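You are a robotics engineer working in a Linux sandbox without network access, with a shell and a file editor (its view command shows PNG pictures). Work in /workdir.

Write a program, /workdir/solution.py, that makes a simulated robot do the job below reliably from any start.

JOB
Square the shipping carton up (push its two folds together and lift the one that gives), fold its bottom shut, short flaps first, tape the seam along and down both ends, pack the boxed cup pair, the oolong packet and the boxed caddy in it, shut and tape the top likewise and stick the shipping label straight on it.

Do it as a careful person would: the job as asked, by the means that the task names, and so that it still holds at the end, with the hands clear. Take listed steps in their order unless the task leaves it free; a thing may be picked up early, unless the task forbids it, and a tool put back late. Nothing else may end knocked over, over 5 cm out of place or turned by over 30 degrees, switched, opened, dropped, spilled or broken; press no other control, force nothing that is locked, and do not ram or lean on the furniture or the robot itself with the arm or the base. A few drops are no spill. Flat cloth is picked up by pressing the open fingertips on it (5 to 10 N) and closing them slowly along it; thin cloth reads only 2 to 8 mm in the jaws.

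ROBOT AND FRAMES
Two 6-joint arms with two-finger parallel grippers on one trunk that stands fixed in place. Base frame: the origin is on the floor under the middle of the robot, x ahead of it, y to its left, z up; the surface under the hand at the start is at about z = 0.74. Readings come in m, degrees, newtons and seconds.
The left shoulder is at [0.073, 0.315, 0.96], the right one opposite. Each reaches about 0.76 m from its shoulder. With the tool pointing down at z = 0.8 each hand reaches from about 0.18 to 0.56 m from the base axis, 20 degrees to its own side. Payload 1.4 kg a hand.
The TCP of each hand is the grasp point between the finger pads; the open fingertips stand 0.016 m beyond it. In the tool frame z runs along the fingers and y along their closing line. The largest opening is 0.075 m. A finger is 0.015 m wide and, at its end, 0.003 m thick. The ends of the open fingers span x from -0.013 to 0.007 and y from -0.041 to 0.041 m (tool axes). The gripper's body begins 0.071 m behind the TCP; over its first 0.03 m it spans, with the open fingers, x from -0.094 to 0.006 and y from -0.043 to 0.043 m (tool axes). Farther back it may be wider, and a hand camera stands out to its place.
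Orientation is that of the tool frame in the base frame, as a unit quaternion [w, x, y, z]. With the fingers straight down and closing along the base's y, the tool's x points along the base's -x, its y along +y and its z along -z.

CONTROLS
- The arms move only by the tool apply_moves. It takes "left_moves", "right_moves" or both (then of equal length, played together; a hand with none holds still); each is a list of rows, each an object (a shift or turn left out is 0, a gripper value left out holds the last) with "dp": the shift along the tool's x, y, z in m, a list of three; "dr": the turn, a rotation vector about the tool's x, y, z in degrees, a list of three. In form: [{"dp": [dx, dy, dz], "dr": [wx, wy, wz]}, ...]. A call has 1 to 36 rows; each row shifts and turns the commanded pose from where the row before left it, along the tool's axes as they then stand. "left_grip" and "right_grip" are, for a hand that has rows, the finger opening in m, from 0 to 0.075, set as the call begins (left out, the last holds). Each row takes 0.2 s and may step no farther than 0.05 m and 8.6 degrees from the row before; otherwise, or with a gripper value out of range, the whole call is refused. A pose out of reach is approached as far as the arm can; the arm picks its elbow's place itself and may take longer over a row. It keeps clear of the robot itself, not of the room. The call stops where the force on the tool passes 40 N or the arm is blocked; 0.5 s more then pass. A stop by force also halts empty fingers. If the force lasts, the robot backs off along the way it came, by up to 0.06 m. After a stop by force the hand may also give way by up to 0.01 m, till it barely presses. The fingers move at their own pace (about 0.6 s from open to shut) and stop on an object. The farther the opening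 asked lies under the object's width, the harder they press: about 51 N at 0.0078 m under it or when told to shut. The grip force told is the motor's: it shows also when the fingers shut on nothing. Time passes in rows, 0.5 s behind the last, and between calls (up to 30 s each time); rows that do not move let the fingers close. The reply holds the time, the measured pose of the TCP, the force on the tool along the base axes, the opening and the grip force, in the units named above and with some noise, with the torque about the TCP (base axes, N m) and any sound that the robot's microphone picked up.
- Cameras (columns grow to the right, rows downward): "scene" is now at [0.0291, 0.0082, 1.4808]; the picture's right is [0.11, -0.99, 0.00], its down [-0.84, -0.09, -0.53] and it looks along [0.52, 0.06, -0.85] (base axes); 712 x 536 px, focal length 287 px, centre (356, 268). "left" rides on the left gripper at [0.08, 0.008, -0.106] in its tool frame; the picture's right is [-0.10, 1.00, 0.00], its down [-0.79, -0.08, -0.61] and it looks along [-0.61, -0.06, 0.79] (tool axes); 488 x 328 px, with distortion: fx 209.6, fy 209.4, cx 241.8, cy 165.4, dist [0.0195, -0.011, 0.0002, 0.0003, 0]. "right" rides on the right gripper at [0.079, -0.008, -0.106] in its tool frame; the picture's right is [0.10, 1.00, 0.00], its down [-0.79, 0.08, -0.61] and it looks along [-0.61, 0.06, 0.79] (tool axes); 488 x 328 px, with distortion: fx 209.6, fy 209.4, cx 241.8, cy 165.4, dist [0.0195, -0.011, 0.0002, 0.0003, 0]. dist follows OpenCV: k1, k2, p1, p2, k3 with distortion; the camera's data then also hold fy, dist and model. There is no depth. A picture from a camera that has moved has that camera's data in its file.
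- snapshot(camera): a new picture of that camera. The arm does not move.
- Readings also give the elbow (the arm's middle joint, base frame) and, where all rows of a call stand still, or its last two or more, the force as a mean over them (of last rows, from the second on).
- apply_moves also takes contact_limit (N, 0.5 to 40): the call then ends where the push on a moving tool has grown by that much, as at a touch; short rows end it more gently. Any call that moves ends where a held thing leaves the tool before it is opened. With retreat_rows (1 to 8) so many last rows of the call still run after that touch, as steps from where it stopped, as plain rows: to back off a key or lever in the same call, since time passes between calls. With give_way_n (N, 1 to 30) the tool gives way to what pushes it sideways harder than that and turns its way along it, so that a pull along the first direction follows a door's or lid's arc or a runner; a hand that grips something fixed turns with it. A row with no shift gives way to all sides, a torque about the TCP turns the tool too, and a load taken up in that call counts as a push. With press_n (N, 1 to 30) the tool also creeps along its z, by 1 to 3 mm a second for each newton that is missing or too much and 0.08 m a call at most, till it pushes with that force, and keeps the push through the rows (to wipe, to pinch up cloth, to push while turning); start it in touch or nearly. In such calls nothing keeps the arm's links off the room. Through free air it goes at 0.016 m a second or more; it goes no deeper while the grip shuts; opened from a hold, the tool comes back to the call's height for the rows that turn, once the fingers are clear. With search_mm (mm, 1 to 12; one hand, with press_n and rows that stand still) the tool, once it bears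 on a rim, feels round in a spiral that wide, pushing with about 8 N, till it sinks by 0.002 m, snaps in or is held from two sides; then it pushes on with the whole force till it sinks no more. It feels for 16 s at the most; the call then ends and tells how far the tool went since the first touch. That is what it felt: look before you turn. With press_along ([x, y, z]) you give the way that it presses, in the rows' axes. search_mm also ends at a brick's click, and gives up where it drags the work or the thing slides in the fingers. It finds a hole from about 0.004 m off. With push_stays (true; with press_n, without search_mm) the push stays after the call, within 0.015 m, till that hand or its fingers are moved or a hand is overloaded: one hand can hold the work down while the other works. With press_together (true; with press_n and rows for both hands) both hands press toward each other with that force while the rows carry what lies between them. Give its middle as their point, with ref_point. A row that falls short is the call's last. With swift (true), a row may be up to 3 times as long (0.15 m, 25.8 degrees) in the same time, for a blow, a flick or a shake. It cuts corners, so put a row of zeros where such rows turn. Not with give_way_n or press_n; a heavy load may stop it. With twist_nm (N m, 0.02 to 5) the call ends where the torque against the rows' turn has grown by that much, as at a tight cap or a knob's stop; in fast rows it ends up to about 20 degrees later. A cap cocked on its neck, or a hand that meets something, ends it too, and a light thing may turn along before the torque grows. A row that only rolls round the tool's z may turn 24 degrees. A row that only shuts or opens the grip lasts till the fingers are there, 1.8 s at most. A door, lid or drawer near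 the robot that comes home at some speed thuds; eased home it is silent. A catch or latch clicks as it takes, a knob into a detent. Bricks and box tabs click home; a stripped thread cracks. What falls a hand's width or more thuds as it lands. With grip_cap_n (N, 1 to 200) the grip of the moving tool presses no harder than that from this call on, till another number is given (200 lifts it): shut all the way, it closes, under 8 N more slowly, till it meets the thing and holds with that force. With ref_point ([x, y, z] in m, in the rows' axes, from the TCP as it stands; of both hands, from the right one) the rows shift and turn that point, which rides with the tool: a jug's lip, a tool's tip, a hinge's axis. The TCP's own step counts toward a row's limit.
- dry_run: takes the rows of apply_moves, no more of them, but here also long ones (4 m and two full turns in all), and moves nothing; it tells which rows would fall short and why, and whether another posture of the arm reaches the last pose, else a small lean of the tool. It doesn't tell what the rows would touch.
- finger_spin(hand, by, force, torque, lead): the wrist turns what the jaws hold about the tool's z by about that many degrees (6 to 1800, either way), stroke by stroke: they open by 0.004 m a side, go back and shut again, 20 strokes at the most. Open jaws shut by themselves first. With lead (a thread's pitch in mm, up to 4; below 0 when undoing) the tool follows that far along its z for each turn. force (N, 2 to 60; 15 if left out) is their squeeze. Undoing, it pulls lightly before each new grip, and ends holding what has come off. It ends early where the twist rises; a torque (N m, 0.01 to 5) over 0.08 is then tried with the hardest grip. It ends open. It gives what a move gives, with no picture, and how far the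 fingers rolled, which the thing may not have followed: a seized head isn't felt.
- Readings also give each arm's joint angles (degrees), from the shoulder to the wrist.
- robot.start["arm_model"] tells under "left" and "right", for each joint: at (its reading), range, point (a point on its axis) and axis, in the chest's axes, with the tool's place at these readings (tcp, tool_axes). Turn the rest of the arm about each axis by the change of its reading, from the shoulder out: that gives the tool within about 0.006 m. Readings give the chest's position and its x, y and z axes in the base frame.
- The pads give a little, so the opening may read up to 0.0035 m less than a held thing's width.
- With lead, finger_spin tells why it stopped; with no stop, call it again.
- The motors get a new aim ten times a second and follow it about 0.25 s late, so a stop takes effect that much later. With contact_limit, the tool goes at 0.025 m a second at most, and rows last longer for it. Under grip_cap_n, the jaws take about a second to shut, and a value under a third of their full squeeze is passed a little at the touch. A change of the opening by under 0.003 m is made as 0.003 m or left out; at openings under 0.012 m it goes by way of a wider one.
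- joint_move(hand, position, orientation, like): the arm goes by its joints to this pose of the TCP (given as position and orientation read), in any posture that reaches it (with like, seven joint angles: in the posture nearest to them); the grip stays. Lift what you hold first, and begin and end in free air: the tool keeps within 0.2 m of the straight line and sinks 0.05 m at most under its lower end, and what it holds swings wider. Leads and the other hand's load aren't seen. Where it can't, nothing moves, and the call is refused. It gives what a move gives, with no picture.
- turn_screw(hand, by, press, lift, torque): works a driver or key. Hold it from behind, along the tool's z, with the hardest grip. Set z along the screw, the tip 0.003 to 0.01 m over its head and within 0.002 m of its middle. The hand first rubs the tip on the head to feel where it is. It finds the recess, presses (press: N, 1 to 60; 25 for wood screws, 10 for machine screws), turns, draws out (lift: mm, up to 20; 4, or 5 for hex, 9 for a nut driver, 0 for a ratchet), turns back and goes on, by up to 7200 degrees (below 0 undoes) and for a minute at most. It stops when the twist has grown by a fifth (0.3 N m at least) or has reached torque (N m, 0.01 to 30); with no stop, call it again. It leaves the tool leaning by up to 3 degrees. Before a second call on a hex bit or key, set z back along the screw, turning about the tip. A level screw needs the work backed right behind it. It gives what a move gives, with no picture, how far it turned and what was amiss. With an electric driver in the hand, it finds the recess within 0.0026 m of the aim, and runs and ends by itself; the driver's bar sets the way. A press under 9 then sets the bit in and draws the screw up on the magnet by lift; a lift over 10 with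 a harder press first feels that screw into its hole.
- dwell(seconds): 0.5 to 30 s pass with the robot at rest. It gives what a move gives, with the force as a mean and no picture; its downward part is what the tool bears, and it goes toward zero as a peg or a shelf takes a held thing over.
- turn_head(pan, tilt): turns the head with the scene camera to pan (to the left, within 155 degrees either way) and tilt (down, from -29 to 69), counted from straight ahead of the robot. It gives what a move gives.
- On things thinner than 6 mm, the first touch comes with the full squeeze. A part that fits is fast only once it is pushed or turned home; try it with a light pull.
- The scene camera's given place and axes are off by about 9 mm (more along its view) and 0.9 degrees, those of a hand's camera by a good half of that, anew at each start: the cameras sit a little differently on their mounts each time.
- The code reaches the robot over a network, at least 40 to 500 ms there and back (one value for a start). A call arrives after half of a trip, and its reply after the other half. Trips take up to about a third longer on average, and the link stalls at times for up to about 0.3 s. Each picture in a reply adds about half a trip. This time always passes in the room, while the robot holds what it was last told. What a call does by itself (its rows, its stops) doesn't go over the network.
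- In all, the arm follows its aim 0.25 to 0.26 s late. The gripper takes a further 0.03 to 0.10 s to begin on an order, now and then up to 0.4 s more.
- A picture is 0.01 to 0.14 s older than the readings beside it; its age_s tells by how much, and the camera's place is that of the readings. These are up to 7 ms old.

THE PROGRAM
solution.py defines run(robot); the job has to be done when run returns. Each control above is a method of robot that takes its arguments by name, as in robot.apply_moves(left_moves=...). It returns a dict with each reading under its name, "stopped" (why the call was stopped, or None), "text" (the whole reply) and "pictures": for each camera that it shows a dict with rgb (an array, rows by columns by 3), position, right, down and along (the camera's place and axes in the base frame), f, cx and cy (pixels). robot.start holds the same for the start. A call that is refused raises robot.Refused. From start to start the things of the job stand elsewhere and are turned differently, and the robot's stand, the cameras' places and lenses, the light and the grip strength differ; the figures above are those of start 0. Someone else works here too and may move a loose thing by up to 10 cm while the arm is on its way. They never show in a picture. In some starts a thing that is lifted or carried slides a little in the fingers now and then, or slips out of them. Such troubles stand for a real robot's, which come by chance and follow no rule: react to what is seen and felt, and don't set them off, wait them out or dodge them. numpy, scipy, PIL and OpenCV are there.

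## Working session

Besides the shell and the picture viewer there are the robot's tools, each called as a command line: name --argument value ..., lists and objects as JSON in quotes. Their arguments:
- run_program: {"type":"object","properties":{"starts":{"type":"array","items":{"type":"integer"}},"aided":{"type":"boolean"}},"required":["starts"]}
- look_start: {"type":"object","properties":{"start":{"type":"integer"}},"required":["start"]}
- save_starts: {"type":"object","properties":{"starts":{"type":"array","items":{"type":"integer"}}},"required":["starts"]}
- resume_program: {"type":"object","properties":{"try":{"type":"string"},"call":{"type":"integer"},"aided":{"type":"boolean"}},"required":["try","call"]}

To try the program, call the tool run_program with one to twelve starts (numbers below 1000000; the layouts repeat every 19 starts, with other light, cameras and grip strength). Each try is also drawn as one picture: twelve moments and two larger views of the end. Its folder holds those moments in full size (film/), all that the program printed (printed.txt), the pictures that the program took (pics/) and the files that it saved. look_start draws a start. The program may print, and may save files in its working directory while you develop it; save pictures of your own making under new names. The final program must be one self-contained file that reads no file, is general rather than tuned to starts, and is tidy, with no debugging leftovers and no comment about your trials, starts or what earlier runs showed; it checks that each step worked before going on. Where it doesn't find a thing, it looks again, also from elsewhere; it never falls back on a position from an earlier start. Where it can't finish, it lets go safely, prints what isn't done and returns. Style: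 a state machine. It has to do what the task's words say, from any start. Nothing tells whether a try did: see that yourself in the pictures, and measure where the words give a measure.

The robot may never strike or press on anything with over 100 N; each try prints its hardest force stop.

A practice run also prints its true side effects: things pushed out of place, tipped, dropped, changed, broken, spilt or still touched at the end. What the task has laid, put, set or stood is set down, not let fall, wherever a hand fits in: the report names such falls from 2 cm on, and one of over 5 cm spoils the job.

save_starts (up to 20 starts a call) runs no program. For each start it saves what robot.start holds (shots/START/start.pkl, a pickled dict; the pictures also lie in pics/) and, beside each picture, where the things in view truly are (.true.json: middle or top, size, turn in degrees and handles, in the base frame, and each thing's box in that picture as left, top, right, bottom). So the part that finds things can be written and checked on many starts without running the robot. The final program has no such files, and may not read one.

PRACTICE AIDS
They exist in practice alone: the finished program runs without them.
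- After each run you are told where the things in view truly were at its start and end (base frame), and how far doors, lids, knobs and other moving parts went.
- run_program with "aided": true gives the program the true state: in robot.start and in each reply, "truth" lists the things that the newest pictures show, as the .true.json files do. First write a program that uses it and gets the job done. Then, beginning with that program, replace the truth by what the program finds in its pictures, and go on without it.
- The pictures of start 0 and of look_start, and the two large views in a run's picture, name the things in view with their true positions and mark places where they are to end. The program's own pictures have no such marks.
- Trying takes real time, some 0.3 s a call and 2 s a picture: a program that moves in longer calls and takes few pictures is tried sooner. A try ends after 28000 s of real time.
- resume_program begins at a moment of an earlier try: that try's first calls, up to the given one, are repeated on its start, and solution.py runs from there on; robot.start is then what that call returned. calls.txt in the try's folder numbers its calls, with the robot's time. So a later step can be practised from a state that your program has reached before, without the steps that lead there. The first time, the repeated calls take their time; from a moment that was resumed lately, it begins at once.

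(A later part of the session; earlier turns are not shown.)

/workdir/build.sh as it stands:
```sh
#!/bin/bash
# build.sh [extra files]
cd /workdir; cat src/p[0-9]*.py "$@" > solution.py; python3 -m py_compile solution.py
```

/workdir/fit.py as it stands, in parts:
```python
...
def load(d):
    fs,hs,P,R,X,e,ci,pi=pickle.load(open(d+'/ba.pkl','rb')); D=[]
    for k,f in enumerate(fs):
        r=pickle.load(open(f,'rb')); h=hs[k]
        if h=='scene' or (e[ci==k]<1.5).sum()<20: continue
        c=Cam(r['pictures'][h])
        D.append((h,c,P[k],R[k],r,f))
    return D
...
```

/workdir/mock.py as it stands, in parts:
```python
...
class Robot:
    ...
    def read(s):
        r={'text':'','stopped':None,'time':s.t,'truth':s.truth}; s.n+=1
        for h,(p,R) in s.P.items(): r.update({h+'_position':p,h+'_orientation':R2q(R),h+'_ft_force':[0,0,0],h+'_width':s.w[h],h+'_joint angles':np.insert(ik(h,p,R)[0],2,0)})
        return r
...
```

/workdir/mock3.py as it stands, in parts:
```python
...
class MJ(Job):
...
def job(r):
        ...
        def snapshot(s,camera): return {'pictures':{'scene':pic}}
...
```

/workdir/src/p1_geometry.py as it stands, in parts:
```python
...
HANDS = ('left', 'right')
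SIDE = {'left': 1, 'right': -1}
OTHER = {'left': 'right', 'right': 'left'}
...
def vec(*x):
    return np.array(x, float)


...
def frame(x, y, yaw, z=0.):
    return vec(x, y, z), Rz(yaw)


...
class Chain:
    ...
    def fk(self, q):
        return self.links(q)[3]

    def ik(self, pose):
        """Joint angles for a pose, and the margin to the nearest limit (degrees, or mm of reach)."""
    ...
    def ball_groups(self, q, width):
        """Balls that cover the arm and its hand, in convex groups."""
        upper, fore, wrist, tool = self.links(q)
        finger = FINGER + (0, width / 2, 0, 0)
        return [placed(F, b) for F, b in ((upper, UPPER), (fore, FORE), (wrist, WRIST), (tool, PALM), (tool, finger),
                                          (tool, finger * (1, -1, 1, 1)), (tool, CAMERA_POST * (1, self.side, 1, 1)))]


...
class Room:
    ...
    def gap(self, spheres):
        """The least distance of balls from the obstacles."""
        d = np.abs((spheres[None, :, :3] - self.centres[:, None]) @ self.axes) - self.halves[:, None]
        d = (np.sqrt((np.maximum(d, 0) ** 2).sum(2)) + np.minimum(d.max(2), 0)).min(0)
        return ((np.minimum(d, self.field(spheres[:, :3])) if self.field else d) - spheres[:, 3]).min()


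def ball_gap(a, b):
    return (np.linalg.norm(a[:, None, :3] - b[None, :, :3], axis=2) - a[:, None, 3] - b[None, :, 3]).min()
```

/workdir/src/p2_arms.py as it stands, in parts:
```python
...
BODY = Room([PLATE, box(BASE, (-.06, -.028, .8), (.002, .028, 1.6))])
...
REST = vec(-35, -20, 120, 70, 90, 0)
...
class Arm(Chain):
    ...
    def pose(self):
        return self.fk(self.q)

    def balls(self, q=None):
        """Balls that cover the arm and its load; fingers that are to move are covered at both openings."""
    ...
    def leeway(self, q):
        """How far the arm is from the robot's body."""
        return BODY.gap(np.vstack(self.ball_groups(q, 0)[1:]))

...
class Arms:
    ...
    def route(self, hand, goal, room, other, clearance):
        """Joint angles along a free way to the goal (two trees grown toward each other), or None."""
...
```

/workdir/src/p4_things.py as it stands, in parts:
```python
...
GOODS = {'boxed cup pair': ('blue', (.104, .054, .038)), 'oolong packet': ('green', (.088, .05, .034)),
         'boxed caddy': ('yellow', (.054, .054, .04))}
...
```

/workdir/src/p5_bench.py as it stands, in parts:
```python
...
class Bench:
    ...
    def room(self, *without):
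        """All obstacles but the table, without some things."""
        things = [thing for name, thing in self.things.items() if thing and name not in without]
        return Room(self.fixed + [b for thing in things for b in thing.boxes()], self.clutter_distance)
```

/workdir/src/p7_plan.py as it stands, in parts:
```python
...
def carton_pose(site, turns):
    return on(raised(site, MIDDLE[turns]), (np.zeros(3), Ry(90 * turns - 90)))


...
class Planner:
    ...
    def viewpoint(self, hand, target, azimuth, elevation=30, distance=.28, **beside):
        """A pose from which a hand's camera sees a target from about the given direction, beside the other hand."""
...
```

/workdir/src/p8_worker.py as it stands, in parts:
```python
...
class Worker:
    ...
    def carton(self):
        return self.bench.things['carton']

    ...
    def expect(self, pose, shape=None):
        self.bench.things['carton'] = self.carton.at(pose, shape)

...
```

View /workdir/runs/108_start1031/film.png

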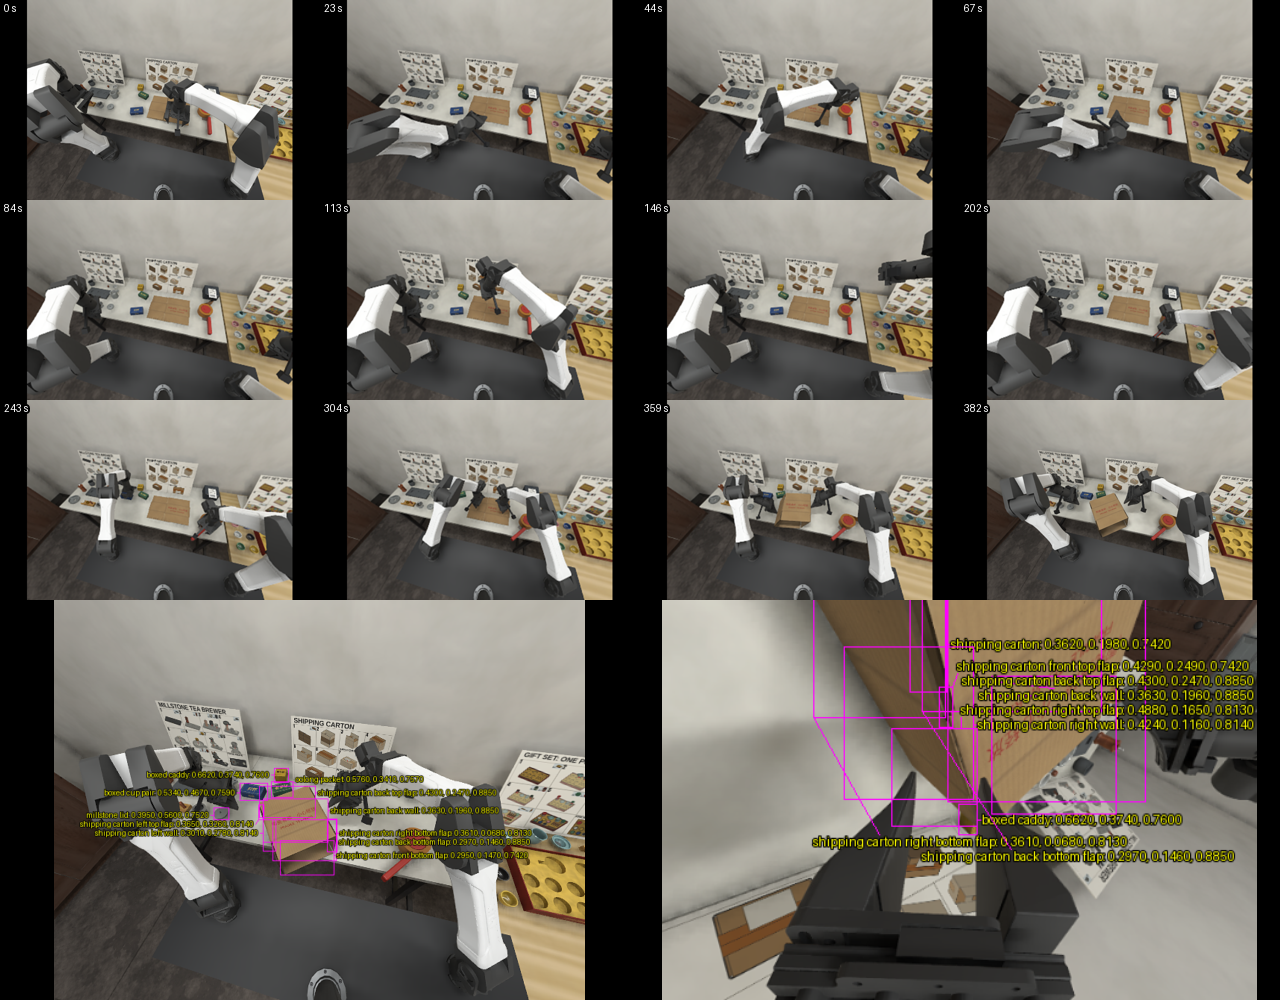

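```bash
cd /workdir && grep -n "def viewpoint" -A22 src/p7_plan.py; cat tmp/rt.py; grep -n "def ik" -A48 src/p1_geometry.py; grep -n "LIMITS" src/p1_geometry.py | head -3; ls runs/107_start1031/ | head; for f in $(ls runs/107_start1031/pics | grep json | tail -30); do python3 -c "
import json,sys
j=json.load(open('runs/107_start1031/pics/$f')); print('$f', j.get('position'), j.get('along'), j.get('time'))"; done
```

```text
206:    def viewpoint(self, hand, target, azimuth, elevation=30, distance=.28, **beside):
207-        """A pose from which a hand's camera sees a target from about the given direction, beside the other hand."""
208-        options = [(.012 * abs(turn) + .015 * abs(rise) + 2 * abs(further) + .002 * abs(roll),
209-                    (Rz(azimuth + turn) @ Ry(-elevation - rise) @ (distance + further, 0, 0), roll))
210-                   for turn in range(-60, 61, 15) for rise in range(-10, 41, 10) for further in (-.04, 0, .05)
211-                   for roll in (-60, -30, 0, 30, 60)]
212-
213-        def pose_of(choice):
214-            return on(looking(target + choice[0], target, choice[1], 12), inverse(self.eyes.mount[hand]))
215-
216-        def needs(choice):
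217-            yield {hand: pose_of(choice)}
218-            for h, pose in beside.items():
219-                both = (self.arms[h], pose), (self.arms[hand], pose_of(choice))
220-                yield ball_gap(*[arm.balls(arm.ik(p)[0]) for arm, p in both]) / .03
221-
222-        return pose_of(self.choose(options, needs, self.bench.room() + [TABLE_TOP], .08)[0])
src=open('/workdir/mock3.py').read().split('#MAIN')[0]; exec(src)
for lay,(x,y,yaw),turns in (('18',(.41,.057,-2),1),('18',(.41,.057,0),1),('18',(.39,.0,0),1),('18',(.44,.03,8),1),('18',(.41,.057,0),3),('18',(.38,.0,0),3)):
    J=job(lay); A=J.arms
    for n in GOODS: J.bench.things[n]=None
    J.bench.things['tape gun']=None
    J.expect(carton_pose(frame(x,y,yaw),turns),[90]+[0]*8); J.bend_flaps(95,95,0,27); deck=J.deck()
    first,second=HANDS if turns==1 else HANDS[::-1]
    a=A[first]; b=A[second]
    b.aim=on(deck,blade(second,.034,.1,0)); b.opening=0
    cr=Room(J.carton.boxes())
    for name,start in (('now',blade(first,-.027,.165,.045,30,.07)),):
        a.aim=on(deck,start); a.opening=0; a.width=.07; b.width=0
        way=A.route(first,a.ik(on(deck,near_flap(first,0)))[0],J.bench.room(),b.balls(b.ik(b.aim)[0]),.018)
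        print(turns,x,y,yaw,name,len(way))
        for w in (.07,.035,0):
            G=[[cr.gap(bb[None]) for bb in np.vstack(a.ball_groups(q,w))] for q in way[::2]]
            print('  w',w,' '.join('%d(%d)'%(min(g)*1000,np.argmin(g)) for g in G))
        print('  tip',' '.join('%d,%d,%d'%tuple(np.round(on(inverse(deck),on(a.fk(q),(TIP,np.eye(3))))[0]*100)) for q in way[::2]))
180:    def ik(self, pose):
181-        """Joint angles for a pose, and the margin to the nearest limit (degrees, or mm of reach)."""
182-        s, (p, R) = self.side, on(inverse(self.base), pose)
183-        w = p - R @ WRIST_TO_TCP
184-        azimuth = heading(w)
185-        M = Rz(-azimuth) @ R @ Rx(-90 * s)
186-        pitch = (heading((-s * M[2, 1], -s * M[0, 1])) + 60) % 360 - 60
187-        r, z = math.hypot(w[0], w[1]) - .02 - WRIST_LINK * sin(pitch), w[2] - WRIST_LINK * cos(pitch)
188-        a, b, d = UPPER_ARM, math.hypot(*FOREARM), math.hypot(r, z)
189-        bend = acos((d * d - a * a - b * b) / (2 * a * b))
190-        q2 = heading((z, r)) - heading((a + b * cos(bend), b * sin(bend)))
191-        q3 = bend + heading((FOREARM[2], -FOREARM[0]))
192-        q = vec(-s * azimuth, q2, q3, pitch - q2 - q3, acos(M[1, 1]), heading((s * M[1, 2], -s * M[1, 0])))
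193-        return q, min((q - self.limits[:, 0]).min(), (self.limits[:, 1] - q).min(), (a + b - d) * 1000)
194-
195-    def torques(self, q, force, point):
196-        """Joint torques of a force at a point of the tool."""
197-        upper, fore, wrist, tool = self.links(q)
198-        s, centre = self.side, wrist[0] + WRIST_LINK * wrist[1][:, 2]
199-        axes = vec(-s * self.base[1][:, 2], upper[1][:, 1], fore[1][:, 1], wrist[1][:, 1], -s * wrist[1][:, 0],
200-                   -s * tool[1][:, 2])
201-        places = vec(self.base[0], upper[0], fore[0], wrist[0], centre, centre)
202-        return (np.cross(tool[0] + tool[1] @ point - places, force) * axes).sum(1)
203-
204-    def ball_groups(self, q, width):
205-        """Balls that cover the arm and its hand, in convex groups."""
206-        upper, fore, wrist, tool = self.links(q)
207-        finger = FINGER + (0, width / 2, 0, 0)
208-        return [placed(F, b) for F, b in ((upper, UPPER), (fore, FORE), (wrist, WRIST), (tool, PALM), (tool, finger),
209-                                          (tool, finger * (1, -1, 1, 1)), (tool, CAMERA_POST * (1, self.side, 1, 1)))]
210-
211-
212-def placed(F, spheres):
213-    out = spheres.copy()
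214-    out[:, :3] = F[0] + spheres[:, :3] @ F[1].T
215-    return out
216-
217-
218-def box(F, low, high):
219-    """An obstacle: the box between two corners given in the frame F."""
220-    low, high = vec(*low), vec(*high)
221-    return F[0] + F[1] @ (low + high) / 2, F[1], (high - low) / 2
222-
223-
224-def corners(obstacle):
225-    centre, axes, half = obstacle
226-    return centre + vec(*itertools.product((-1, 1), repeat=3)) * half @ axes.T
227-
228-
135:LIMITS = vec([-148, 173], [-88, 118], [2, 175], [-88, 88], [2, 178], [-118, 118])
165:        self.side, self.base, self.limits = SIDE[hand], frame(.06, .3 * SIDE[hand], 0, .96), LIMITS
calls.txt
film
film.png
pics
printed.txt
solution.py
105_left.json [0.3828, 0.3939, 0.9363] [0.1126, -0.6142, -0.7811] None
113_scene.json [0.0331, 0.0181, 1.4871] [0.5788, 0.1318, -0.8048] None
114_left.json [0.3845, 0.3941, 0.9149] [0.0958, -0.6017, -0.793] None
116_scene.json [0.0332, 0.0181, 1.4871] [0.5788, 0.1318, -0.8048] None
117_left.json [0.5434, 0.5468, 0.9124] [-0.0907, -0.6324, -0.7693] None
123_scene.json [0.0331, 0.0181, 1.4871] [0.5788, 0.1318, -0.8048] None
124_left.json [0.5442, 0.5503, 0.9363] [-0.0944, -0.6314, -0.7697] None
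126_scene.json [0.0331, 0.018, 1.4871] [0.5788, 0.1318, -0.8048] None
127_left.json [0.6042, 0.3573, 0.9413] [-0.2402, -0.3088, -0.9202] None
134_scene.json [0.0331, 0.0181, 1.4871] [0.5788, 0.1318, -0.8048] None
135_left.json [0.5988, 0.3597, 0.9198] [-0.2045, -0.3215, -0.9245] None
138_scene.json [0.0331, 0.0181, 1.4871] [0.5788, 0.1318, -0.8048] None
139_left.json [0.6035, 0.3073, 0.9219] [-0.1867, 0.2785, -0.9421] None
145_scene.json [0.0331, 0.0181, 1.4871] [0.5788, 0.1318, -0.8048] None
146_left.json [0.6045, 0.3062, 0.9452] [-0.2069, 0.2705, -0.9403] None
148_scene.json [0.0331, 0.0181, 1.4871] [0.5788, 0.1318, -0.8048] None
149_left.json [0.3764, 0.2032, 0.8801] [0.6135, -0.2529, -0.7482] None
150_right.json [0.3869, -0.1194, 0.8793] [0.5434, 0.4541, -0.7061] None
163_scene.json [0.0331, 0.0181, 1.4871] [0.5788, 0.1318, -0.8048] None
165_scene.json [0.0331, 0.0181, 1.4871] [0.5788, 0.1318, -0.8048] None
166_left.json [0.2979, 0.3887, 0.8539] [0.6791, -0.5227, -0.5153] None
167_right.json [0.3796, -0.1662, 0.8405] [0.4858, 0.7832, -0.388] None
195_scene.json [0.0331, 0.0181, 1.4871] [0.5788, 0.1318, -0.8048] None
196_left.json [0.2191, 0.4277, 0.9841] [0.6085, -0.7337, -0.3024] None
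197_right.json [0.3113, -0.0664, 0.9773] [0.2995, 0.8994, -0.3184] None
198_scene.json [0.0331, 0.0181, 1.4871] [0.5788, 0.1318, -0.8048] None
205_scene.json [0.0331, 0.0181, 1.4871] [0.5788, 0.1318, -0.8048] None
206_scene.json [0.0331, 0.0181, 1.4871] [0.5788, 0.1318, -0.8048] None
221_scene.json [0.0331, 0.0181, 1.4871] [0.5788, 0.1318, -0.8048] None
222_scene.json [0.0331, 0.0181, 1.4871] [0.5788, 0.1318, -0.8048] None
```

```bash
cd /workdir && cat > tmp/rt2.py <<'E'
src=open('/workdir/mock3.py').read().split('#MAIN')[0]; exec(src)
np.set_printoptions(precision=0,suppress=True,linewidth=160)
J=job('5'); A=J.arms
for n in GOODS: J.bench.things[n]=None
J.expect(carton_pose(frame(.362,.198,37),0),[89]+[0]*8)
for h in HANDS:
    A[h].aim=A[h].fk(REST); A[h].read=REST.copy()
poses={}
for h in HANDS:
    poses[h]=J.plan.viewpoint(h,J.carton.pose[0],J.carton.yaw+120*SIDE[h],30,**poses)
    q,m=A[h].ik(poses[h]); print(h,(poses[h][0]*1000),q,m, 'leeway',A[h].leeway(q))
    way=A.route(h,q,J.bench.room(),A[OTHER[h]].balls(REST),.018)
    for x in way[::2]: print('   ',x,round(A[h].leeway(x)*1000), (A[h].fk(x)[0]*1000))
E
python3 tmp/rt2.py; grep -n "def job" -A25 mock3.py | head -50
```

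```text
left [224. 273. 928.] [-21. -31. 144.  49.  56.  -9.] 30.584332745118076 leeway 0.07064885766993201
    [-35. -20. 120.  70.  90.  -0.] 103 [193. 401. 980.]
    [-33. -22. 124.  67.  85.  -1.] 95 [203. 383. 970.]
    [-31. -24. 127.  64.  80.  -3.] 88 [211. 363. 960.]
    [-29. -25. 131.  60.  74.  -4.] 84 [217. 344. 951.]
    [-26. -27. 135.  57.  69.  -6.] 80 [222. 324. 943.]
    [-24. -29. 139.  54.  64.  -7.] 76 [225. 303. 937.]
    [-22. -31. 142.  51.  59.  -9.] 73 [225. 283. 931.]
    [-21. -31. 144.  49.  56.  -9.] 71 [224. 273. 928.]
right [381.  48. 934.] [ 41.  34.  74.  52.  62. -45.] 35.26226018527193 leeway 0.20648562043313512
    [-35. -20. 120.  70.  90.   0.] 104 [ 204. -403.  979.]
    [-32. -18. 118.  69.  89.  -2.] 111 [ 220. -400.  981.]
    [-29. -16. 116.  69.  88.  -4.] 119 [ 236. -395.  983.]
    [-26. -14. 115.  68.  87.  -5.] 128 [ 251. -389.  984.]
    [-23. -12. 113.  67.  86.  -7.] 139 [ 267. -381.  985.]
    [-20.  -9. 111.  66.  85.  -9.] 150 [ 282. -373.  986.]
    [-17.  -7. 109.  66.  83. -11.] 161 [ 297. -362.  987.]
    [-14.  -5. 107.  65.  82. -12.] 172 [ 312. -351.  987.]
    [-11.  -3. 105.  64.  81. -14.] 183 [ 326. -338.  987.]
    [ -8.  -1. 104.  64.  80. -16.] 194 [ 340. -324.  987.]
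    [ -5.   1. 102.  63.  79. -18.] 198 [ 353. -308.  986.]
    [ -2.   3. 100.  62.  78. -19.] 200 [ 365. -291.  985.]
    [  1.   5.  98.  62.  77. -21.] 203 [ 376. -273.  983.]
    [  4.   7.  96.  61.  76. -23.] 206 [ 386. -254.  982.]
    [  7.   9.  95.  60.  75. -25.] 210 [ 394. -234.  979.]
    [ 10.  12.  93.  59.  74. -26.] 215 [ 402. -212.  977.]
    [ 13.  14.  91.  59.  73. -28.] 219 [ 408. -190.  974.]
    [ 16.  16.  89.  58.  71. -30.] 224 [ 412. -167.  971.]
    [ 19.  18.  87.  57.  70. -32.] 228 [ 415. -143.  968.]
    [ 22.  20.  85.  57.  69. -33.] 232 [ 417. -118.  965.]
    [ 25.  22.  84.  56.  68. -35.] 235 [416. -93. 961.]
    [ 28.  24.  82.  55.  67. -37.] 237 [414. -68. 956.]
    [ 31.  26.  80.  54.  66. -39.] 233 [410. -42. 952.]
    [ 34.  28.  78.  54.  65. -41.] 227 [404. -16. 947.]
    [ 37.  31.  76.  53.  64. -42.] 220 [396.  10. 942.]
    [ 40.  33.  75.  52.  63. -44.] 212 [387.  35. 937.]
    [ 41.  34.  74.  52.  62. -45.] 206 [381.  48. 934.]
93:def job(r):
94-    r,_,seed=r.partition('+')
95-    J=MJ.__new__(MJ); J.__dict__=load_ck(r); J.arms.robot=J.eyes.robot=Mock(J); J.log=[]; J.hits={}; J.frames=[]; J.TRIES=.95; J.setbacks.clear()
96-    J.taken={}; J.troubles=0; J.plan.movable=set(GOODS); J.lost=set(); J.victim=None; J.jammed=bool(os.environ.get("JAM")); J.__dict__.pop("turns",0)
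97-    J.missed=np.zeros(3); J.carton.match=1
98-    for D in (J.bench.things, J.packed):
99-        for n, t in D.items():
100-            if n in GOODS and t and not isinstance(t, Good): D[n] = Good(n, np.zeros(3), 0).at(t.pose if D is not J.packed else on(inverse(J.site), t.pose))
101-    if seed: J.rng=np.random.default_rng([int(seed),int(r)]); J.victim=list(GOODS)[int(seed)%3]
102-    for h in HANDS: J.arms[h].adrift=False
103-    if '@' not in r: fresh(J,r)
104-    return J
105-def remap(J,r):
106-    d=rundir(MAPS.get(r,r)); f=sorted(glob.glob(d+'/pics/*scene.png'))[1]; pic=json.load(open(f[:-3]+'json')); pic['rgb']=cv2.imread(f)[:,:,::-1].copy()
107-    class R:
108-        def snapshot(s,camera): return {'pictures':{'scene':pic}}
109-    old=J.eyes.robot; J.eyes.robot=R(); v=_look(J.eyes); J.eyes.robot=old; a=J.bench.find_table(v); J.bench.find_clutter(v); bk=frame(*J.bench.things['label feeder'].pose[0][:2],a,TABLE); J.bench.fixed[0]=box(bk,(.1,-2,-1),(.3,2,1)); J.bench.fixed+=[J.bench.further_leaflet(bk),*label_on(J.bench.things['label feeder']).boxes()]
110-def fresh(J,r): remap(J,r); J.gun_rest=None
111-def main():
112-    import contextlib
113-    for r in sys.argv[1:]:
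114-        t=time.time(); J=job(r); m=J.arms.robot
115-        try:
116-            with contextlib.redirect_stdout(io.StringIO()): J.run()
117-        except Exception: traceback.print_exc()
118-        print(r,' '.join(J.log),'| %d calls %ds'%(m.calls,time.time()-t),' '.join('%s:%d'%('/'.join(k),v) for k,v in J.hits.items()))
```

```bash
cd /workdir && grep -rl "out of reach" runs/*/printed.txt 2>/dev/null | head -30; grep -rh "out of reach" runs/*/printed.txt | cut -c1-330 | sort | uniq -c | sort -rn | head -20; cat dev.sh; cat lg.sh
```

```text
runs/005_start17/printed.txt
runs/083_start32/printed.txt
runs/107_start1031/printed.txt
      3 squaring the carton: the arm was stopped on its way: out of reach
      2 folding the top: the arm was stopped on its way: out of reach
      1   >>> {'left hand out of reach, approached as far as the arm can': 'row 13 (row 13: the arm would meet the other arm; short by 0.012 m and 5.0 degrees)'}
      1   >>> {'left hand out of reach, approached as far as the arm can': 'row 1 (row 1: the arm would meet the other arm; short by 0.013 m and 7.0 degrees)'}
      1   >> left hand out of reach, approached as far as the arm can: row 13 (row 13: the arm would meet the other arm; short by 0.012 m and 5.0 degrees)
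      1   >> left hand out of reach, approached as far as the arm can: row 1 (row 1: the arm would meet the other arm; short by 0.013 m and 7.0 degrees)
#!/bin/bash
# dev.sh "settings" [run call]
cd /workdir; ./build.sh src/x_dev.py; echo "$1" >> solution.py
if [ -n "$2" ]; then d=$(ls -d runs/$2* | head -1); f=$(printf "$d/ck_%04d.z" $3); echo "FIRST=$3; SAVED='$(base64 -w0 $f)'" >> solution.py; echo $d $3; fi
python3 -m py_compile solution.py
#!/bin/bash
# lg.sh run [from call] [to call] [v]
for d in $( [ -d runs/$1 ] && echo runs/$1 || ls -d runs/$1*); do echo "== $d"
awk -v a=${2:-0} -v b=${3:-99999} '($1+0>=a && $1+0<=b)' $d/log.txt | if [ -z "$4" ]; then grep -v '^[0-9]* t[0-9]*      [a-z_]*:[0-9]'; else cat; fi | sed 's/  */ /g; s/^\([0-9]*\) t[0-9]*/\1/' | cut -c1-220
done
```

```bash
cd /workdir && cat > tmp/snap.py <<'E'
def run(robot):
    t = robot.start['text']
    print([l for l in t.split('\n') if 'reach' in l or 'row' in l])
    for k in ('left','right'):
        print(k, robot.start[k+'_position'], robot.start[k+'_width'], robot.start[k+'_joint angles'])
    r = robot.snapshot(camera='scene')
E
cp tmp/snap.py solution.py
```

```text
(no output)
```

resume_program --try "107_start1031" --call 179

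```text
start 1031: the program ran to its end; ended at 415 s after 1 calls; force stops 0; side effects: none; picture: runs/109_start1031/film.png
truly, at the start (base frame, m): shipping carton middle [0.485, 0.125, 0.742], turned -90.0 degrees; boxed cup pair middle [0.399, 0.315, 0.759], turned -71.0 degrees; shipping carton inside top [0.443, 0.125, 0.813], turned -90.0 degrees; oolong packet middle [0.572, 0.315, 0.757], turned -108.0 degrees; boxed caddy middle [0.662, 0.374, 0.76], turned 99.0 degrees; shipping label middle [0.678, -0.285, 0.815], turned -90.0 degrees; shipping carton back bottom flap middle [0.401, -0.015, 0.751], turned to 0.0 degrees (shut 90.0, open 0.0); shipping carton front bottom flap middle [0.401, 0.125, 0.742], turned to 0.0 degrees (shut 90.0, open 0.0); shipping carton left bottom flap middle [0.405, 0.155, 0.748], turned to 0.0 degrees (shut 90.0, open 0.0); shipping carton back wall middle [0.485, -0.015, 0.751], turned to 178.0 degrees (shut 90.0, open 0.0); millstone lid middle [0.395, 0.56, 0.752], turned 90.0 degrees; infuser basket middle [0.385, 0.65, 0.758], turned 90.0 degrees; shipping carton left wall middle [0.485, 0.155, 0.748], turned to 2.0 degrees (shut 90.0, open 0.0); shipping carton back top flap middle [0.569, -0.015, 0.751], turned to 0.0 degrees (shut 90.0, open 0.0); crank handle middle [0.385, 0.729, 0.77], turned 90.0 degrees; red tape gun middle [0.479, -0.24, 0.769], turned 0.0 degrees
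truly, at the end (base frame, m): shipping carton middle [0.362, 0.198, 0.742], turned -53.0 degrees; boxed cup pair middle [0.534, 0.467, 0.759], turned -90.0 degrees; oolong packet middle [0.576, 0.341, 0.757], turned 120.0 degrees; boxed caddy middle [0.662, 0.374, 0.76], turned 99.0 degrees; shipping label middle [0.678, -0.285, 0.815], turned -90.0 degrees; shipping carton left bottom flap middle [0.237, 0.23, 0.814], turned to -0.0 degrees (shut 90.0, open 0.0); shipping carton left wall middle [0.301, 0.278, 0.814], turned to 88.9 degrees (shut 90.0, open 0.0); shipping carton left top flap middle [0.365, 0.326, 0.814], turned to 1.0 degrees (shut 90.0, open 0.0); shipping carton back bottom flap middle [0.297, 0.146, 0.885], turned to 0.0 degrees (shut 90.0, open 0.0); shipping carton back wall middle [0.363, 0.196, 0.885], turned to 91.1 degrees (shut 90.0, open 0.0); shipping carton back top flap middle [0.43, 0.247, 0.885], turned to 0.0 degrees (shut 90.0, open 0.0); red tape gun middle [0.386, -0.224, 0.769], turned -42.0 degrees; tasting cup middle [0.29, -0.45, 0.754], turned 90.0 degrees; tasting cup middle [0.37, -0.45, 0.754], turned 90.0 degrees; tasting cup middle [0.45, -0.45, 0.754], turned 90.0 degrees; shipping carton front bottom flap middle [0.295, 0.147, 0.742], turned to 1.1 degrees (shut 90.0, open 0.0)
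truly, parts that move: shipping carton back bottom flap turns from 90 (shut) to 0 (open) degrees: 0 at the start, 0 to 0 on the way, 0 at the end; shipping carton front bottom flap turns from 90 (shut) to 0 (open) degrees: 0 at the start, 0 to 1.1 on the way, 1.1 at the end; shipping carton left bottom flap turns from 90 (shut) to 0 (open) degrees: 0 at the start, 0 to 0 on the way, -0 at the end; shipping carton back wall turns from 90 (shut) to 0 (open) degrees: 178 at the start, 91.1 to 178 on the way, 91.1 at the end; shipping carton left wall turns from 90 (shut) to 0 (open) degrees: 2 at the start, 2 to 88.9 on the way, 88.9 at the end; shipping carton back top flap turns from 90 (shut) to 0 (open) degrees: 0 at the start, 0 to 0 on the way, 0 at the end; shipping carton right wall turns from 90 (shut) to 0 (open) degrees: 88.9 at the start, 88.9 to 88.9 on the way, 88.9 at the end; shipping carton right bottom flap turns from 90 (shut) to 0 (open) degrees: 0.1 at the start, 0.1 to 0.1 on the way, 0.1 at the end
["left hand out of reach, approached as far as the arm can: row 9 (row 9: the arm would meet the robot's body; short by 0.006 m and 2.0 degrees)"]
left [0.2102, 0.3211, 0.9551] 0.0 [-14.1, -34.4, 0.0, 133.9, 63.4, 83.9, -2.2]
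right [0.3274, -0.3334, 0.9853] 0.0349 [-11.6, -2.5, 0.0, 105.2, 65.4, 78.4, -16.8]
```

```bash
cd /workdir && cp keep/v2.py solution.py; cat runs/109_start1031/printed.txt
```

```text
["left hand out of reach, approached as far as the arm can: row 9 (row 9: the arm would meet the robot's body; short by 0.006 m and 2.0 degrees)"]
left [0.2102, 0.3211, 0.9551] 0.0 [-14.1, -34.4, 0.0, 133.9, 63.4, 83.9, -2.2]
right [0.3274, -0.3334, 0.9853] 0.0349 [-11.6, -2.5, 0.0, 105.2, 65.4, 78.4, -16.8]
```

```bash
cd /workdir && sed -n 128,179p src/p1_geometry.py; cat > tmp/rt2.py <<'E'
src=open('/workdir/mock3.py').read().split('#MAIN')[0]; exec(src)
np.set_printoptions(precision=0,suppress=True,linewidth=160)
J=job('5'); A=J.arms; a=A['left']
q=vec(-14.1,-34.4,133.9,63.4,83.9,-2.2)
d=(q-REST)/9
for k in (-4,0,1,2,4):
    g=a.ball_groups(q+k*d,0)
    print(k,q+k*d,'body',[round(BODY.gap(x)*1000) for x in g],'upper',[round(ball_gap(x,g[0])*1000) for x in g[2:]],'shoulder',[round(ball_gap(x,vec((.06,.3,.93,.045)).reshape(1,4))*1000) for x in g[2:]])
for x in a.ball_groups(q,0): print(x*1000)
E
python3 tmp/rt2.py; grep -h "robot's body" runs/*/log.txt 2>/dev/null | cut -c1-200 | head -20
```

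```text
# ---------------------------------------------------------------- arm model

DOWN = np.diag([-1., 1, -1])
TIP = vec(-.003, 0, .016)
WRIST_TO_TCP = vec(.044, 0, .1663)
UPPER_ARM, FOREARM, WRIST_LINK = .264, vec(-.06, 0, .245), .074
LIMITS = vec([-148, 173], [-88, 118], [2, 175], [-88, 88], [2, 178], [-118, 118])
STIFFNESS = vec(80, 80, 80, 10, 10, 10)        # N m per radian


def pointing(azimuth, tilt):
    """Fingers tilted from straight down toward an azimuth, with the camera on the lower side."""
    return Rz(azimuth) @ Ry(-tilt) @ DOWN


def tips(p, R, point=TIP):
    """The TCP's pose that puts a point of the tool (the fingertips) at p."""
    return np.asarray(p, float) - R @ point, R


# Balls (x, y, z, radius) that cover the links.
FINGER = vec(*[(x, y, z, r) for xs, y, z, r in (((.002, -.008), .001, .012, .004),
                                                ((0, -.016, -.032), .004, -.008, .006),
                                                ((-.002, -.027, -.052), .008, -.032, .01),
                                                ((-.004, -.04, -.075), .014, -.058, .014)) for x in xs])
PALM = vec(*[(x, y, -.082, .019) for x in (-.074, -.04, -.006) for y in (-.028, .028)], (-.044, 0, -.118, .034))
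CAMERA_POST = vec((.02, .01, -.118, .012), (.05, .011, -.117, .011), (.088, .012, -.118, .02))
UPPER = vec(*[(0, 0, z, r) for z, r in ((.09, .046), (.15, .048), (.21, .066), (.264, .064))])
FORE = vec(*[(-.06, 0, z, r) for z, r in ((.03, .042), (.1, .034), (.17, .032), (.245, .04))])
WRIST = vec((0, 0, .03, .034), (0, 0, .074, .036), (-.056, 0, .07, .034))


class Chain:
    """The links and joints of one arm."""

    def __init__(self, hand):
        self.side, self.base, self.limits = SIDE[hand], frame(.06, .3 * SIDE[hand], 0, .96), LIMITS

    def links(self, q):
        """Frames of the upper arm, forearm, wrist link and tool."""
        s = self.side
        R1 = self.base[1] @ Rz(-s * q[0])
        p1, R2 = self.base[0] + .02 * R1[:, 0], R1 @ Ry(q[1])
        p2, R3 = p1 + UPPER_ARM * R2[:, 2], R2 @ Ry(q[2])
        p3, R4 = p2 + R3 @ FOREARM, R3 @ Ry(q[3])
        R = R4 @ Rx(-s * q[4]) @ Ry(q[5]) @ Rx(90 * s)
        return (p1, R2), (p2, R3), (p3, R4), (p3 + WRIST_LINK * R4[:, 2] + R @ WRIST_TO_TCP, R)

    def fk(self, q):
        return self.links(q)[3]

-4 [-23. -28. 128.  66.  87.  -1.] body [129, 202, 242, 166, 92, 92, 176] upper [131, 109, 116, 116, 9] shoulder [176, 116, 103, 103, 69]
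0 [-14. -34. 134.  63.  84.  -2.] body [124, 206, 228, 151, 79, 79, 156] upper [116, 100, 111, 111, -1] shoulder [153, 94, 85, 86, 45]
1 [-12. -36. 135.  63.  83.  -2.] body [123, 208, 224, 147, 75, 76, 151] upper [112, 99, 110, 110, -3] shoulder [147, 89, 81, 82, 39]
2 [ -9. -38. 137.  62.  83.  -3.] body [121, 211, 220, 142, 72, 72, 145] upper [108, 97, 109, 109, -4] shoulder [141, 83, 77, 78, 33]
4 [ -5. -41. 140.  60.  81.  -3.] body [118, 218, 212, 134, 64, 64, 134] upper [101, 94, 108, 107, -6] shoulder [129, 72, 69, 71, 21]
[[  15.  290. 1032.   46.]
 [ -19.  282. 1081.   48.]
 [ -52.  274. 1130.   66.]
 [ -82.  266. 1174.   64.]]
[[ -45.  276. 1229.   42.]
 [  22.  293. 1218.   34.]
 [  89.  309. 1208.   32.]
 [ 161.  327. 1196.   40.]]
[[ 170.  330. 1168.   34.]
 [ 183.  333. 1126.   36.]
 [ 234.  346. 1147.   34.]]
[[ 243.  309. 1058.   19.]
 [ 233.  364. 1053.   19.]
 [ 212.  302. 1047.   19.]
 [ 202.  357. 1042.   19.]
 [ 180.  295. 1037.   19.]
 [ 170.  350. 1032.   19.]
 [ 199.  331. 1080.   34.]]
[[ 198.  319.  943.    4.]
 [ 207.  321.  946.    4.]
 [ 193.  323.  962.    6.]
 [ 207.  326.  967.    6.]
 [ 222.  330.  972.    6.]
 [ 186.  328.  985.   10.]
 [ 209.  333.  993.   10.]
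 [ 232.  338. 1000.   10.]
 [ 178.  335. 1010.   14.]
 [ 212.  342. 1021.   14.]
 [ 244.  349. 1032.   14.]]
[[ 198.  317.  943.    4.]
 [ 207.  319.  946.    4.]
 [ 194.  316.  963.    6.]
 [ 209.  319.  968.    6.]
 [ 224.  322.  973.    6.]
 [ 189.  313.  986.   10.]
 [ 212.  318.  994.   10.]
 [ 235.  322. 1002.   10.]
 [ 183.  308. 1012.   14.]
 [ 217.  315. 1023.   14.]
 [ 249.  322. 1034.   14.]]
[[ 137.  329. 1059.   12.]
 [ 110.  324. 1049.   11.]
 [  74.  317. 1038.   20.]]
9 t23   >> calibrate:708/survey left hand out of reach, approached as far as the arm can: row 17 (row 17: the arm would meet the robot's body; short by 0.022 m and 4.0 degrees)
9 t23   >> calibrate:714/survey left hand out of reach, approached as far as the arm can: row 17 (row 17: the arm would meet the robot's body; short by 0.022 m and 4.0 degrees)
9 t24   >> calibrate:714/survey left hand out of reach, approached as far as the arm can: row 17 (row 17: the arm would meet the robot's body; short by 0.022 m and 4.0 degrees)
848 t1446   >> fold_flaps:2280/fold_top right hand out of reach, approached as far as the arm can: row 2 (row 2: the arm would meet the robot's body; short by 0.011 m and 2.0 degrees)
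854 t1452   >> push_flap:2322/fold_flaps right hand out of reach, approached as far as the arm can: row 1 (row 1: the arm would meet the robot's body; short by 0.042 m and 6.0 degrees)
855 t1453   >> push_flap:2322/fold_flaps right hand out of reach, approached as far as the arm can: row 1 (row 1: the arm would meet the robot's body; short by 0.027 m and 4.0 degrees)
856 t1454   >> push_flap:2322/fold_flaps right hand out of reach, approached as far as the arm can: row 1 (row 1: the arm would meet the robot's body; short by 0.025 m and 4.0 degrees)
877 t1497   >> approach:1728/slide left hand out of reach, approached as far as the arm can: row 9 (row 9: the arm would meet the robot's body; short by 0.019 m and 3.0 degrees)
878 t1498   >> attempt:2059/back_off left hand out of reach, approached as far as the arm can: row 1 (row 1: the arm would meet the robot's body; short by 0.005 m and 2.0 degrees)
```

View /workdir/runs/109_start1031/film.png

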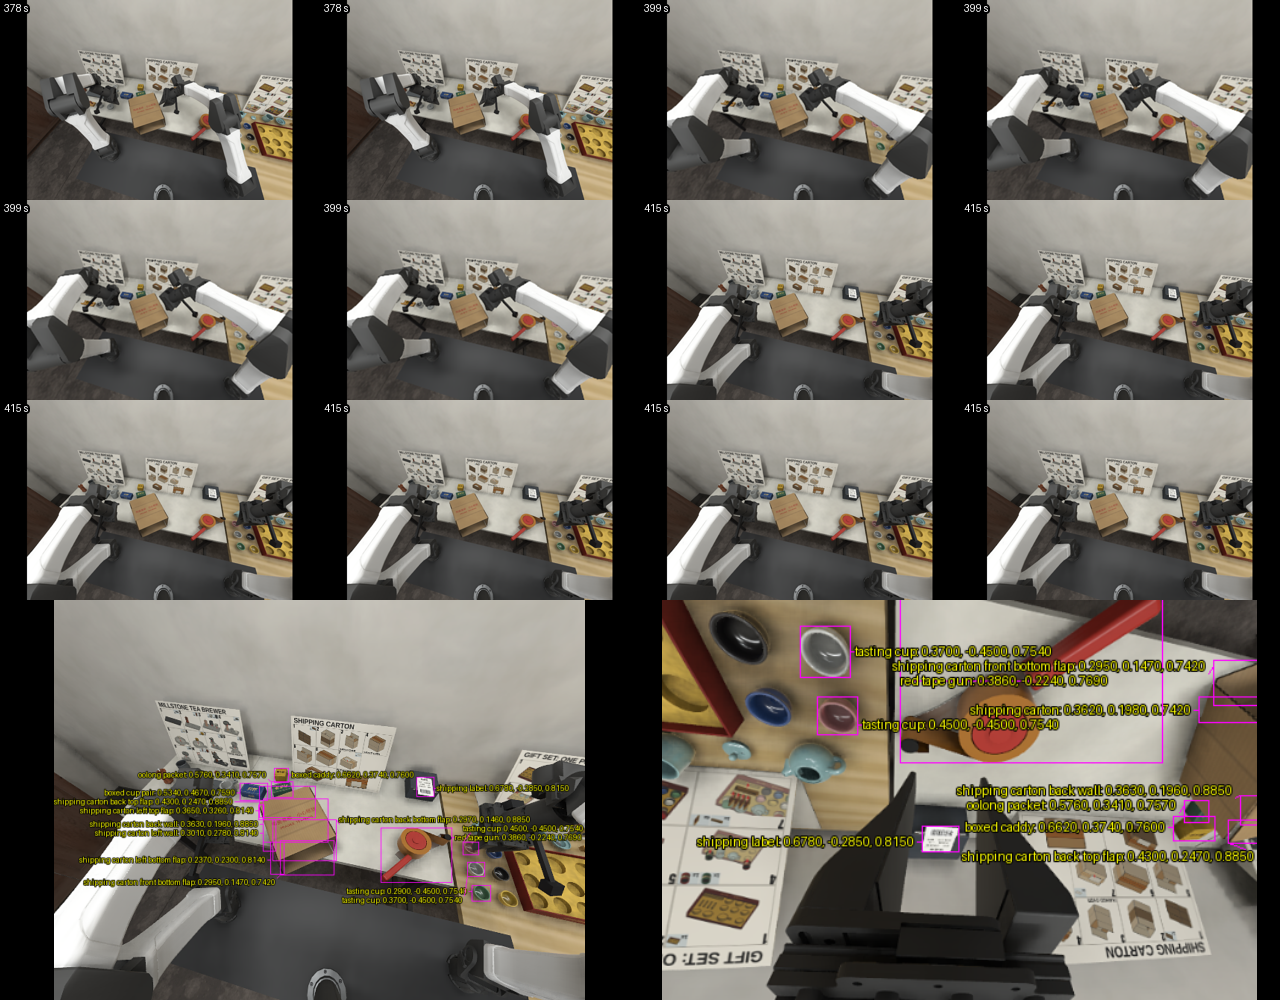

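```bash
cd /workdir && cat m.sh build.sh; grep -n "watch(\|leeway(" src/p*; sed -n 1,92p mock3.py
```

```text
#!/bin/bash
cd /workdir; echo "$@" | tr ' ' '\n' | xargs -P2 -I{} sh -c 'OMP_NUM_THREADS=1 python3 mock3.py {} > tmp/m{}.txt 2>&1'; for k in "$@"; do cat tmp/m$k.txt | cut -c1-1000; done
#!/bin/bash
# build.sh [extra files]
cd /workdir; cat src/p[0-9]*.py "$@" > solution.py; python3 -m py_compile solution.py
src/p2_arms.py:57:    def leeway(self, q):
src/p2_arms.py:65:                and self.leeway(command) > -.007)
src/p2_arms.py:74:                margin = min(margin, 600 * self.leeway(q))
src/p8_worker.py:59:    def watch(self, target, elevation=30, azimuth=120):
src/p8_worker.py:430:        if not self.see('carton', self.watch(self.carton.pose[0]), 1.5):
src/p9_job.py:103:        if not self.see('carton', self.watch(self.carton.pose[0]), 2):
src/p9_job.py:213:        yield .6 + arm.leeway(arm.strained(arm.ik(on(deck, near_flap(first, 91)))[0], -14 * UPWARD)) / .02
src/p9_job.py:296:        if not self.see('carton', self.watch(deck[0])):
src/p9_job.py:440:            views += self.watch(self.deck()[0], elevation, azimuth)
src/p9_job.py:580:        views = self.watch(self.deck()[0], 50)
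exec(open('/workdir/load.py').read())
__name__='__main__'
import json, traceback, io, zlib, time
G_=globals()
class Up(pickle.Unpickler):
    def persistent_load(s,n): return G_.get(n)
MAPS=dict(l.split() for l in open('/workdir/maps.txt'))
def rundir(r): return sorted(glob.glob('/workdir/runs/'+r))[0]
def load_ck(r):
    r,_,n=MAPS.get(r,r).partition('@'); f=rundir(r)+'/ck_%04d.z'%int(n) if n else sorted(glob.glob(rundir(r)+'/ck_*'))[0]
    return Up(io.BytesIO(zlib.decompress(open(f,'rb').read()))).load()[0]
class Mock:
    class Refused(Exception): pass
    def __init__(s,J):
        s.job=J; s.r={'text':'heard: rip snap','stopped':None,'time':0}; s.calls=s.pics=0
        for h in HANDS: s.r[h+'_joint angles']=list(np.insert(J.arms[h].read,2,0)); s.r[h+'_width']=J.arms[h].width
    def joint_move(s,**k): return dict(s.r)
    def apply_moves(s,**k):
        s.calls+=1; n=set(); J=s.job
        for h in HANDS:
            rows=k.get(h+'_moves')
            if h+'_grip' in k: assert rows and 0<=k[h+'_grip']<=.075; s.r[h+'_width']=k[h+'_grip'] if k[h+'_grip'] or 'grip_cap_n' not in k else .05 if h=='left' else .022
            if not rows: continue
            n.add(len(rows)); assert 0<len(rows)<=36; a=J.arms[h]
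            for r in rows: assert np.linalg.norm(r['dp'])<=.05 and np.linalg.norm(r['dr'])<=8.6
            q=a.ik(a.aim)[0]; s.r[h+'_joint angles']=list(np.insert(q-a.error(q),2,0))
        assert len(n)==1; s.r['time']+=.2*n.pop()+.8
        return dict(s.r)
    def dwell(s,seconds): s.r['time']+=seconds; s.calls+=1; return dict(s.r)
V=int(os.environ.get('V',0))
def explain(J,needs,room=None,width=.03):
    room=room or J.bench.room('carton',*GOODS); out=[]; work=None
    for k,nd in enumerate(needs):
        if isinstance(nd,Thing): work=Room(nd.boxes()); continue
        if isinstance(nd,tuple): nn=list(nd[0]); out.append((J.plan.judge(nn,nd[1])[0],'%d(%s)'%(k,explain(J,nn,nd[1])))); continue
        if isinstance(nd,dict):
            Bs={}
            for h,p in nd.items():
                q,m=J.arms[h].ik(p); B=Bs[h]=np.vstack(J.arms[h].ball_groups(q,width)); G=[room.gap(b[None]) for b in B]; i=np.argmin(G); GB=[BODY.gap(b[None]) for b in B[5:]]
                out+=[(m/6,'%d%s joint%d'%(k,h[0],np.argmin(np.minimum(q-J.arms[h].limits[:,0],J.arms[h].limits[:,1]-q))+1)),(G[i]/.02,'%d%s ball%d@%s'%(k,h[0],i,np.round(B[i,:3]*100).astype(int))),(min(GB)/.012,'%d%s body%d'%(k,h[0],5+np.argmin(GB)))]
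                if work: out.append((work.gap(B[:11])/.01,'%d%s work'%(k,h[0])))
            if len(Bs)==2: out.append((min(ball_gap(Bs['left'][:11],Bs['right']),ball_gap(Bs['left'],Bs['right'][:11]))/.015,'%d arms'%k))
            work=None
        elif isinstance(nd,np.ndarray): out+=[(room.gap(nd)/.015,'%d balls'%k),(BODY.gap(nd)/.015,'%d ballsbody'%k)]
        else: out.append((nd,'%d num'%k))
    return ', '.join('%s %.1f'%(b,a) for a,b in sorted(out)[:3])
class MJ(Job):
    def views(s,*h): s.arms.robot.pics+=1+len(h); return []
    def see(s,*a): return True
    def check_hold(s,*a): s.views(*a)
    def give_up(s): pass
    def back_off(s,t):
        if str(t)=='moved': s.setbacks.clear(); return
        s.log.append('FAIL '+str(sys.exc_info()[1])+' '+'/'.join(f.name for f in traceback.extract_tb(sys.exc_info()[2])[1:]))
    def check_tape(s): s.watch(s.deck()[0],35,100); s.carton.taped+=1
    def prepare(s,needs,*a,**k):
        super().prepare(needs,*a,**k); e=s.plan.judge(needs(s.site),s.bench.room('carton',*GOODS))[0]
        s.log.append('%s(%d,%d,%d)%.1f'%(needs.__name__[:2],*np.round(s.site[0][:2]*100),round(s.carton.yaw),e))
        if e<V/10: s.log.append('{'+explain(s,needs(s.site))+'}')
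        if 0: s.frames.append((s.log[-1],copy.copy(s.bench),dict(s.bench.things)))
    def drag(s,name,k): s.log.append('[drag %s]'%name[-3:]); r=super().drag(name,k); s.log.append('' if r else 'NODRAG'); return r
    def fallen_in(s,name): return False
    def aim_label(s): s.travel({'right': on(s.deck(), laying(35, z=.03))}); return s.deck()
    def fold_top(s): return 'done' if s.victim is not None else super().fold_top()
    def approach(s,name,*a):
        if name==s.victim:
            s.victim=''; g=s.bench.things[name]; room=s.bench.room(name)
            for _ in range(200):
                d=Rz(s.rng.uniform(0,360))@(s.rng.uniform(.05,.1),0,0); F=shifted(g.pose,d); B=placed(F,g.dots())
                if room.gap(B)>.006 and s.plan.footing(B)>0 and BODY.gap(B)>0: s.bench.things[name]=g.at(F); s.log.append('<<%s to %d,%d>>'%(name[-3:],*np.round(F[0][:2]*100))); break
            s.travel(a[0]()) if 0 else 0; raise Mishap('moved')
        super().approach(name,*a)
    def slide(s,site): s.log.append('>'); super().slide(site)
    def carry(s,hand,name,grip,place,*a): s.log.append('[%s%s]'%(name[-3:],'' if name in GOODS else ' %d,%d,%d'%(*np.round(place[0][:2]*100),round(heading(place[1][:,0]))))); super().carry(hand,name,grip,place,*a)
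_look=Eyes.look; Eyes.look=lambda s,*a:None
def overlap(t,*a): return (1,1) if t.name in GOODS else (0,0)
Carton.near_side=lambda *a:None
def fit(t,*a): t.match=1; return t
_play=Arms.play
def play(s,paths,*a,**k):
    J=s.robot.job
    name=[f.name for f in traceback.extract_stack() if f.name not in('go','move','play','stay','settle','<module>','run','travel','park','<lambda>')][-1]
    if J.victim is not None: return _play(s,paths,*a,**k)
    room=J.bench.room('carton'); cr=Room(J.carton.boxes())
    for i in range(0,len(next(iter(paths.values()))),2):
        Q={h:s[h].ik(paths[h][i] if h in paths else s[h].aim) for h in HANDS}; B={h:s[h].balls(Q[h][0]) for h in HANDS}
        for h in paths:
            for what,g in(('room',room.gap(B[h] if name not in('take','put','pack_good','drag') else B[h][:18])),('body',BODY.gap(B[h][5:])),('arm',ball_gap(B[h],B[OTHER[h]])),('joint',Q[h][1]/1000),('carton',1 if name=='roll' else cr.gap(B[h] if name in('take','put') else B[h][:11]))):
                key=(J.state[:6],name[:8],h[0],what)
                if g<-.001: J.hits[key]=min(J.hits.get(key,0),round(g*1000))
    return _play(s,paths,*a,**k)
Arms.play=play
```

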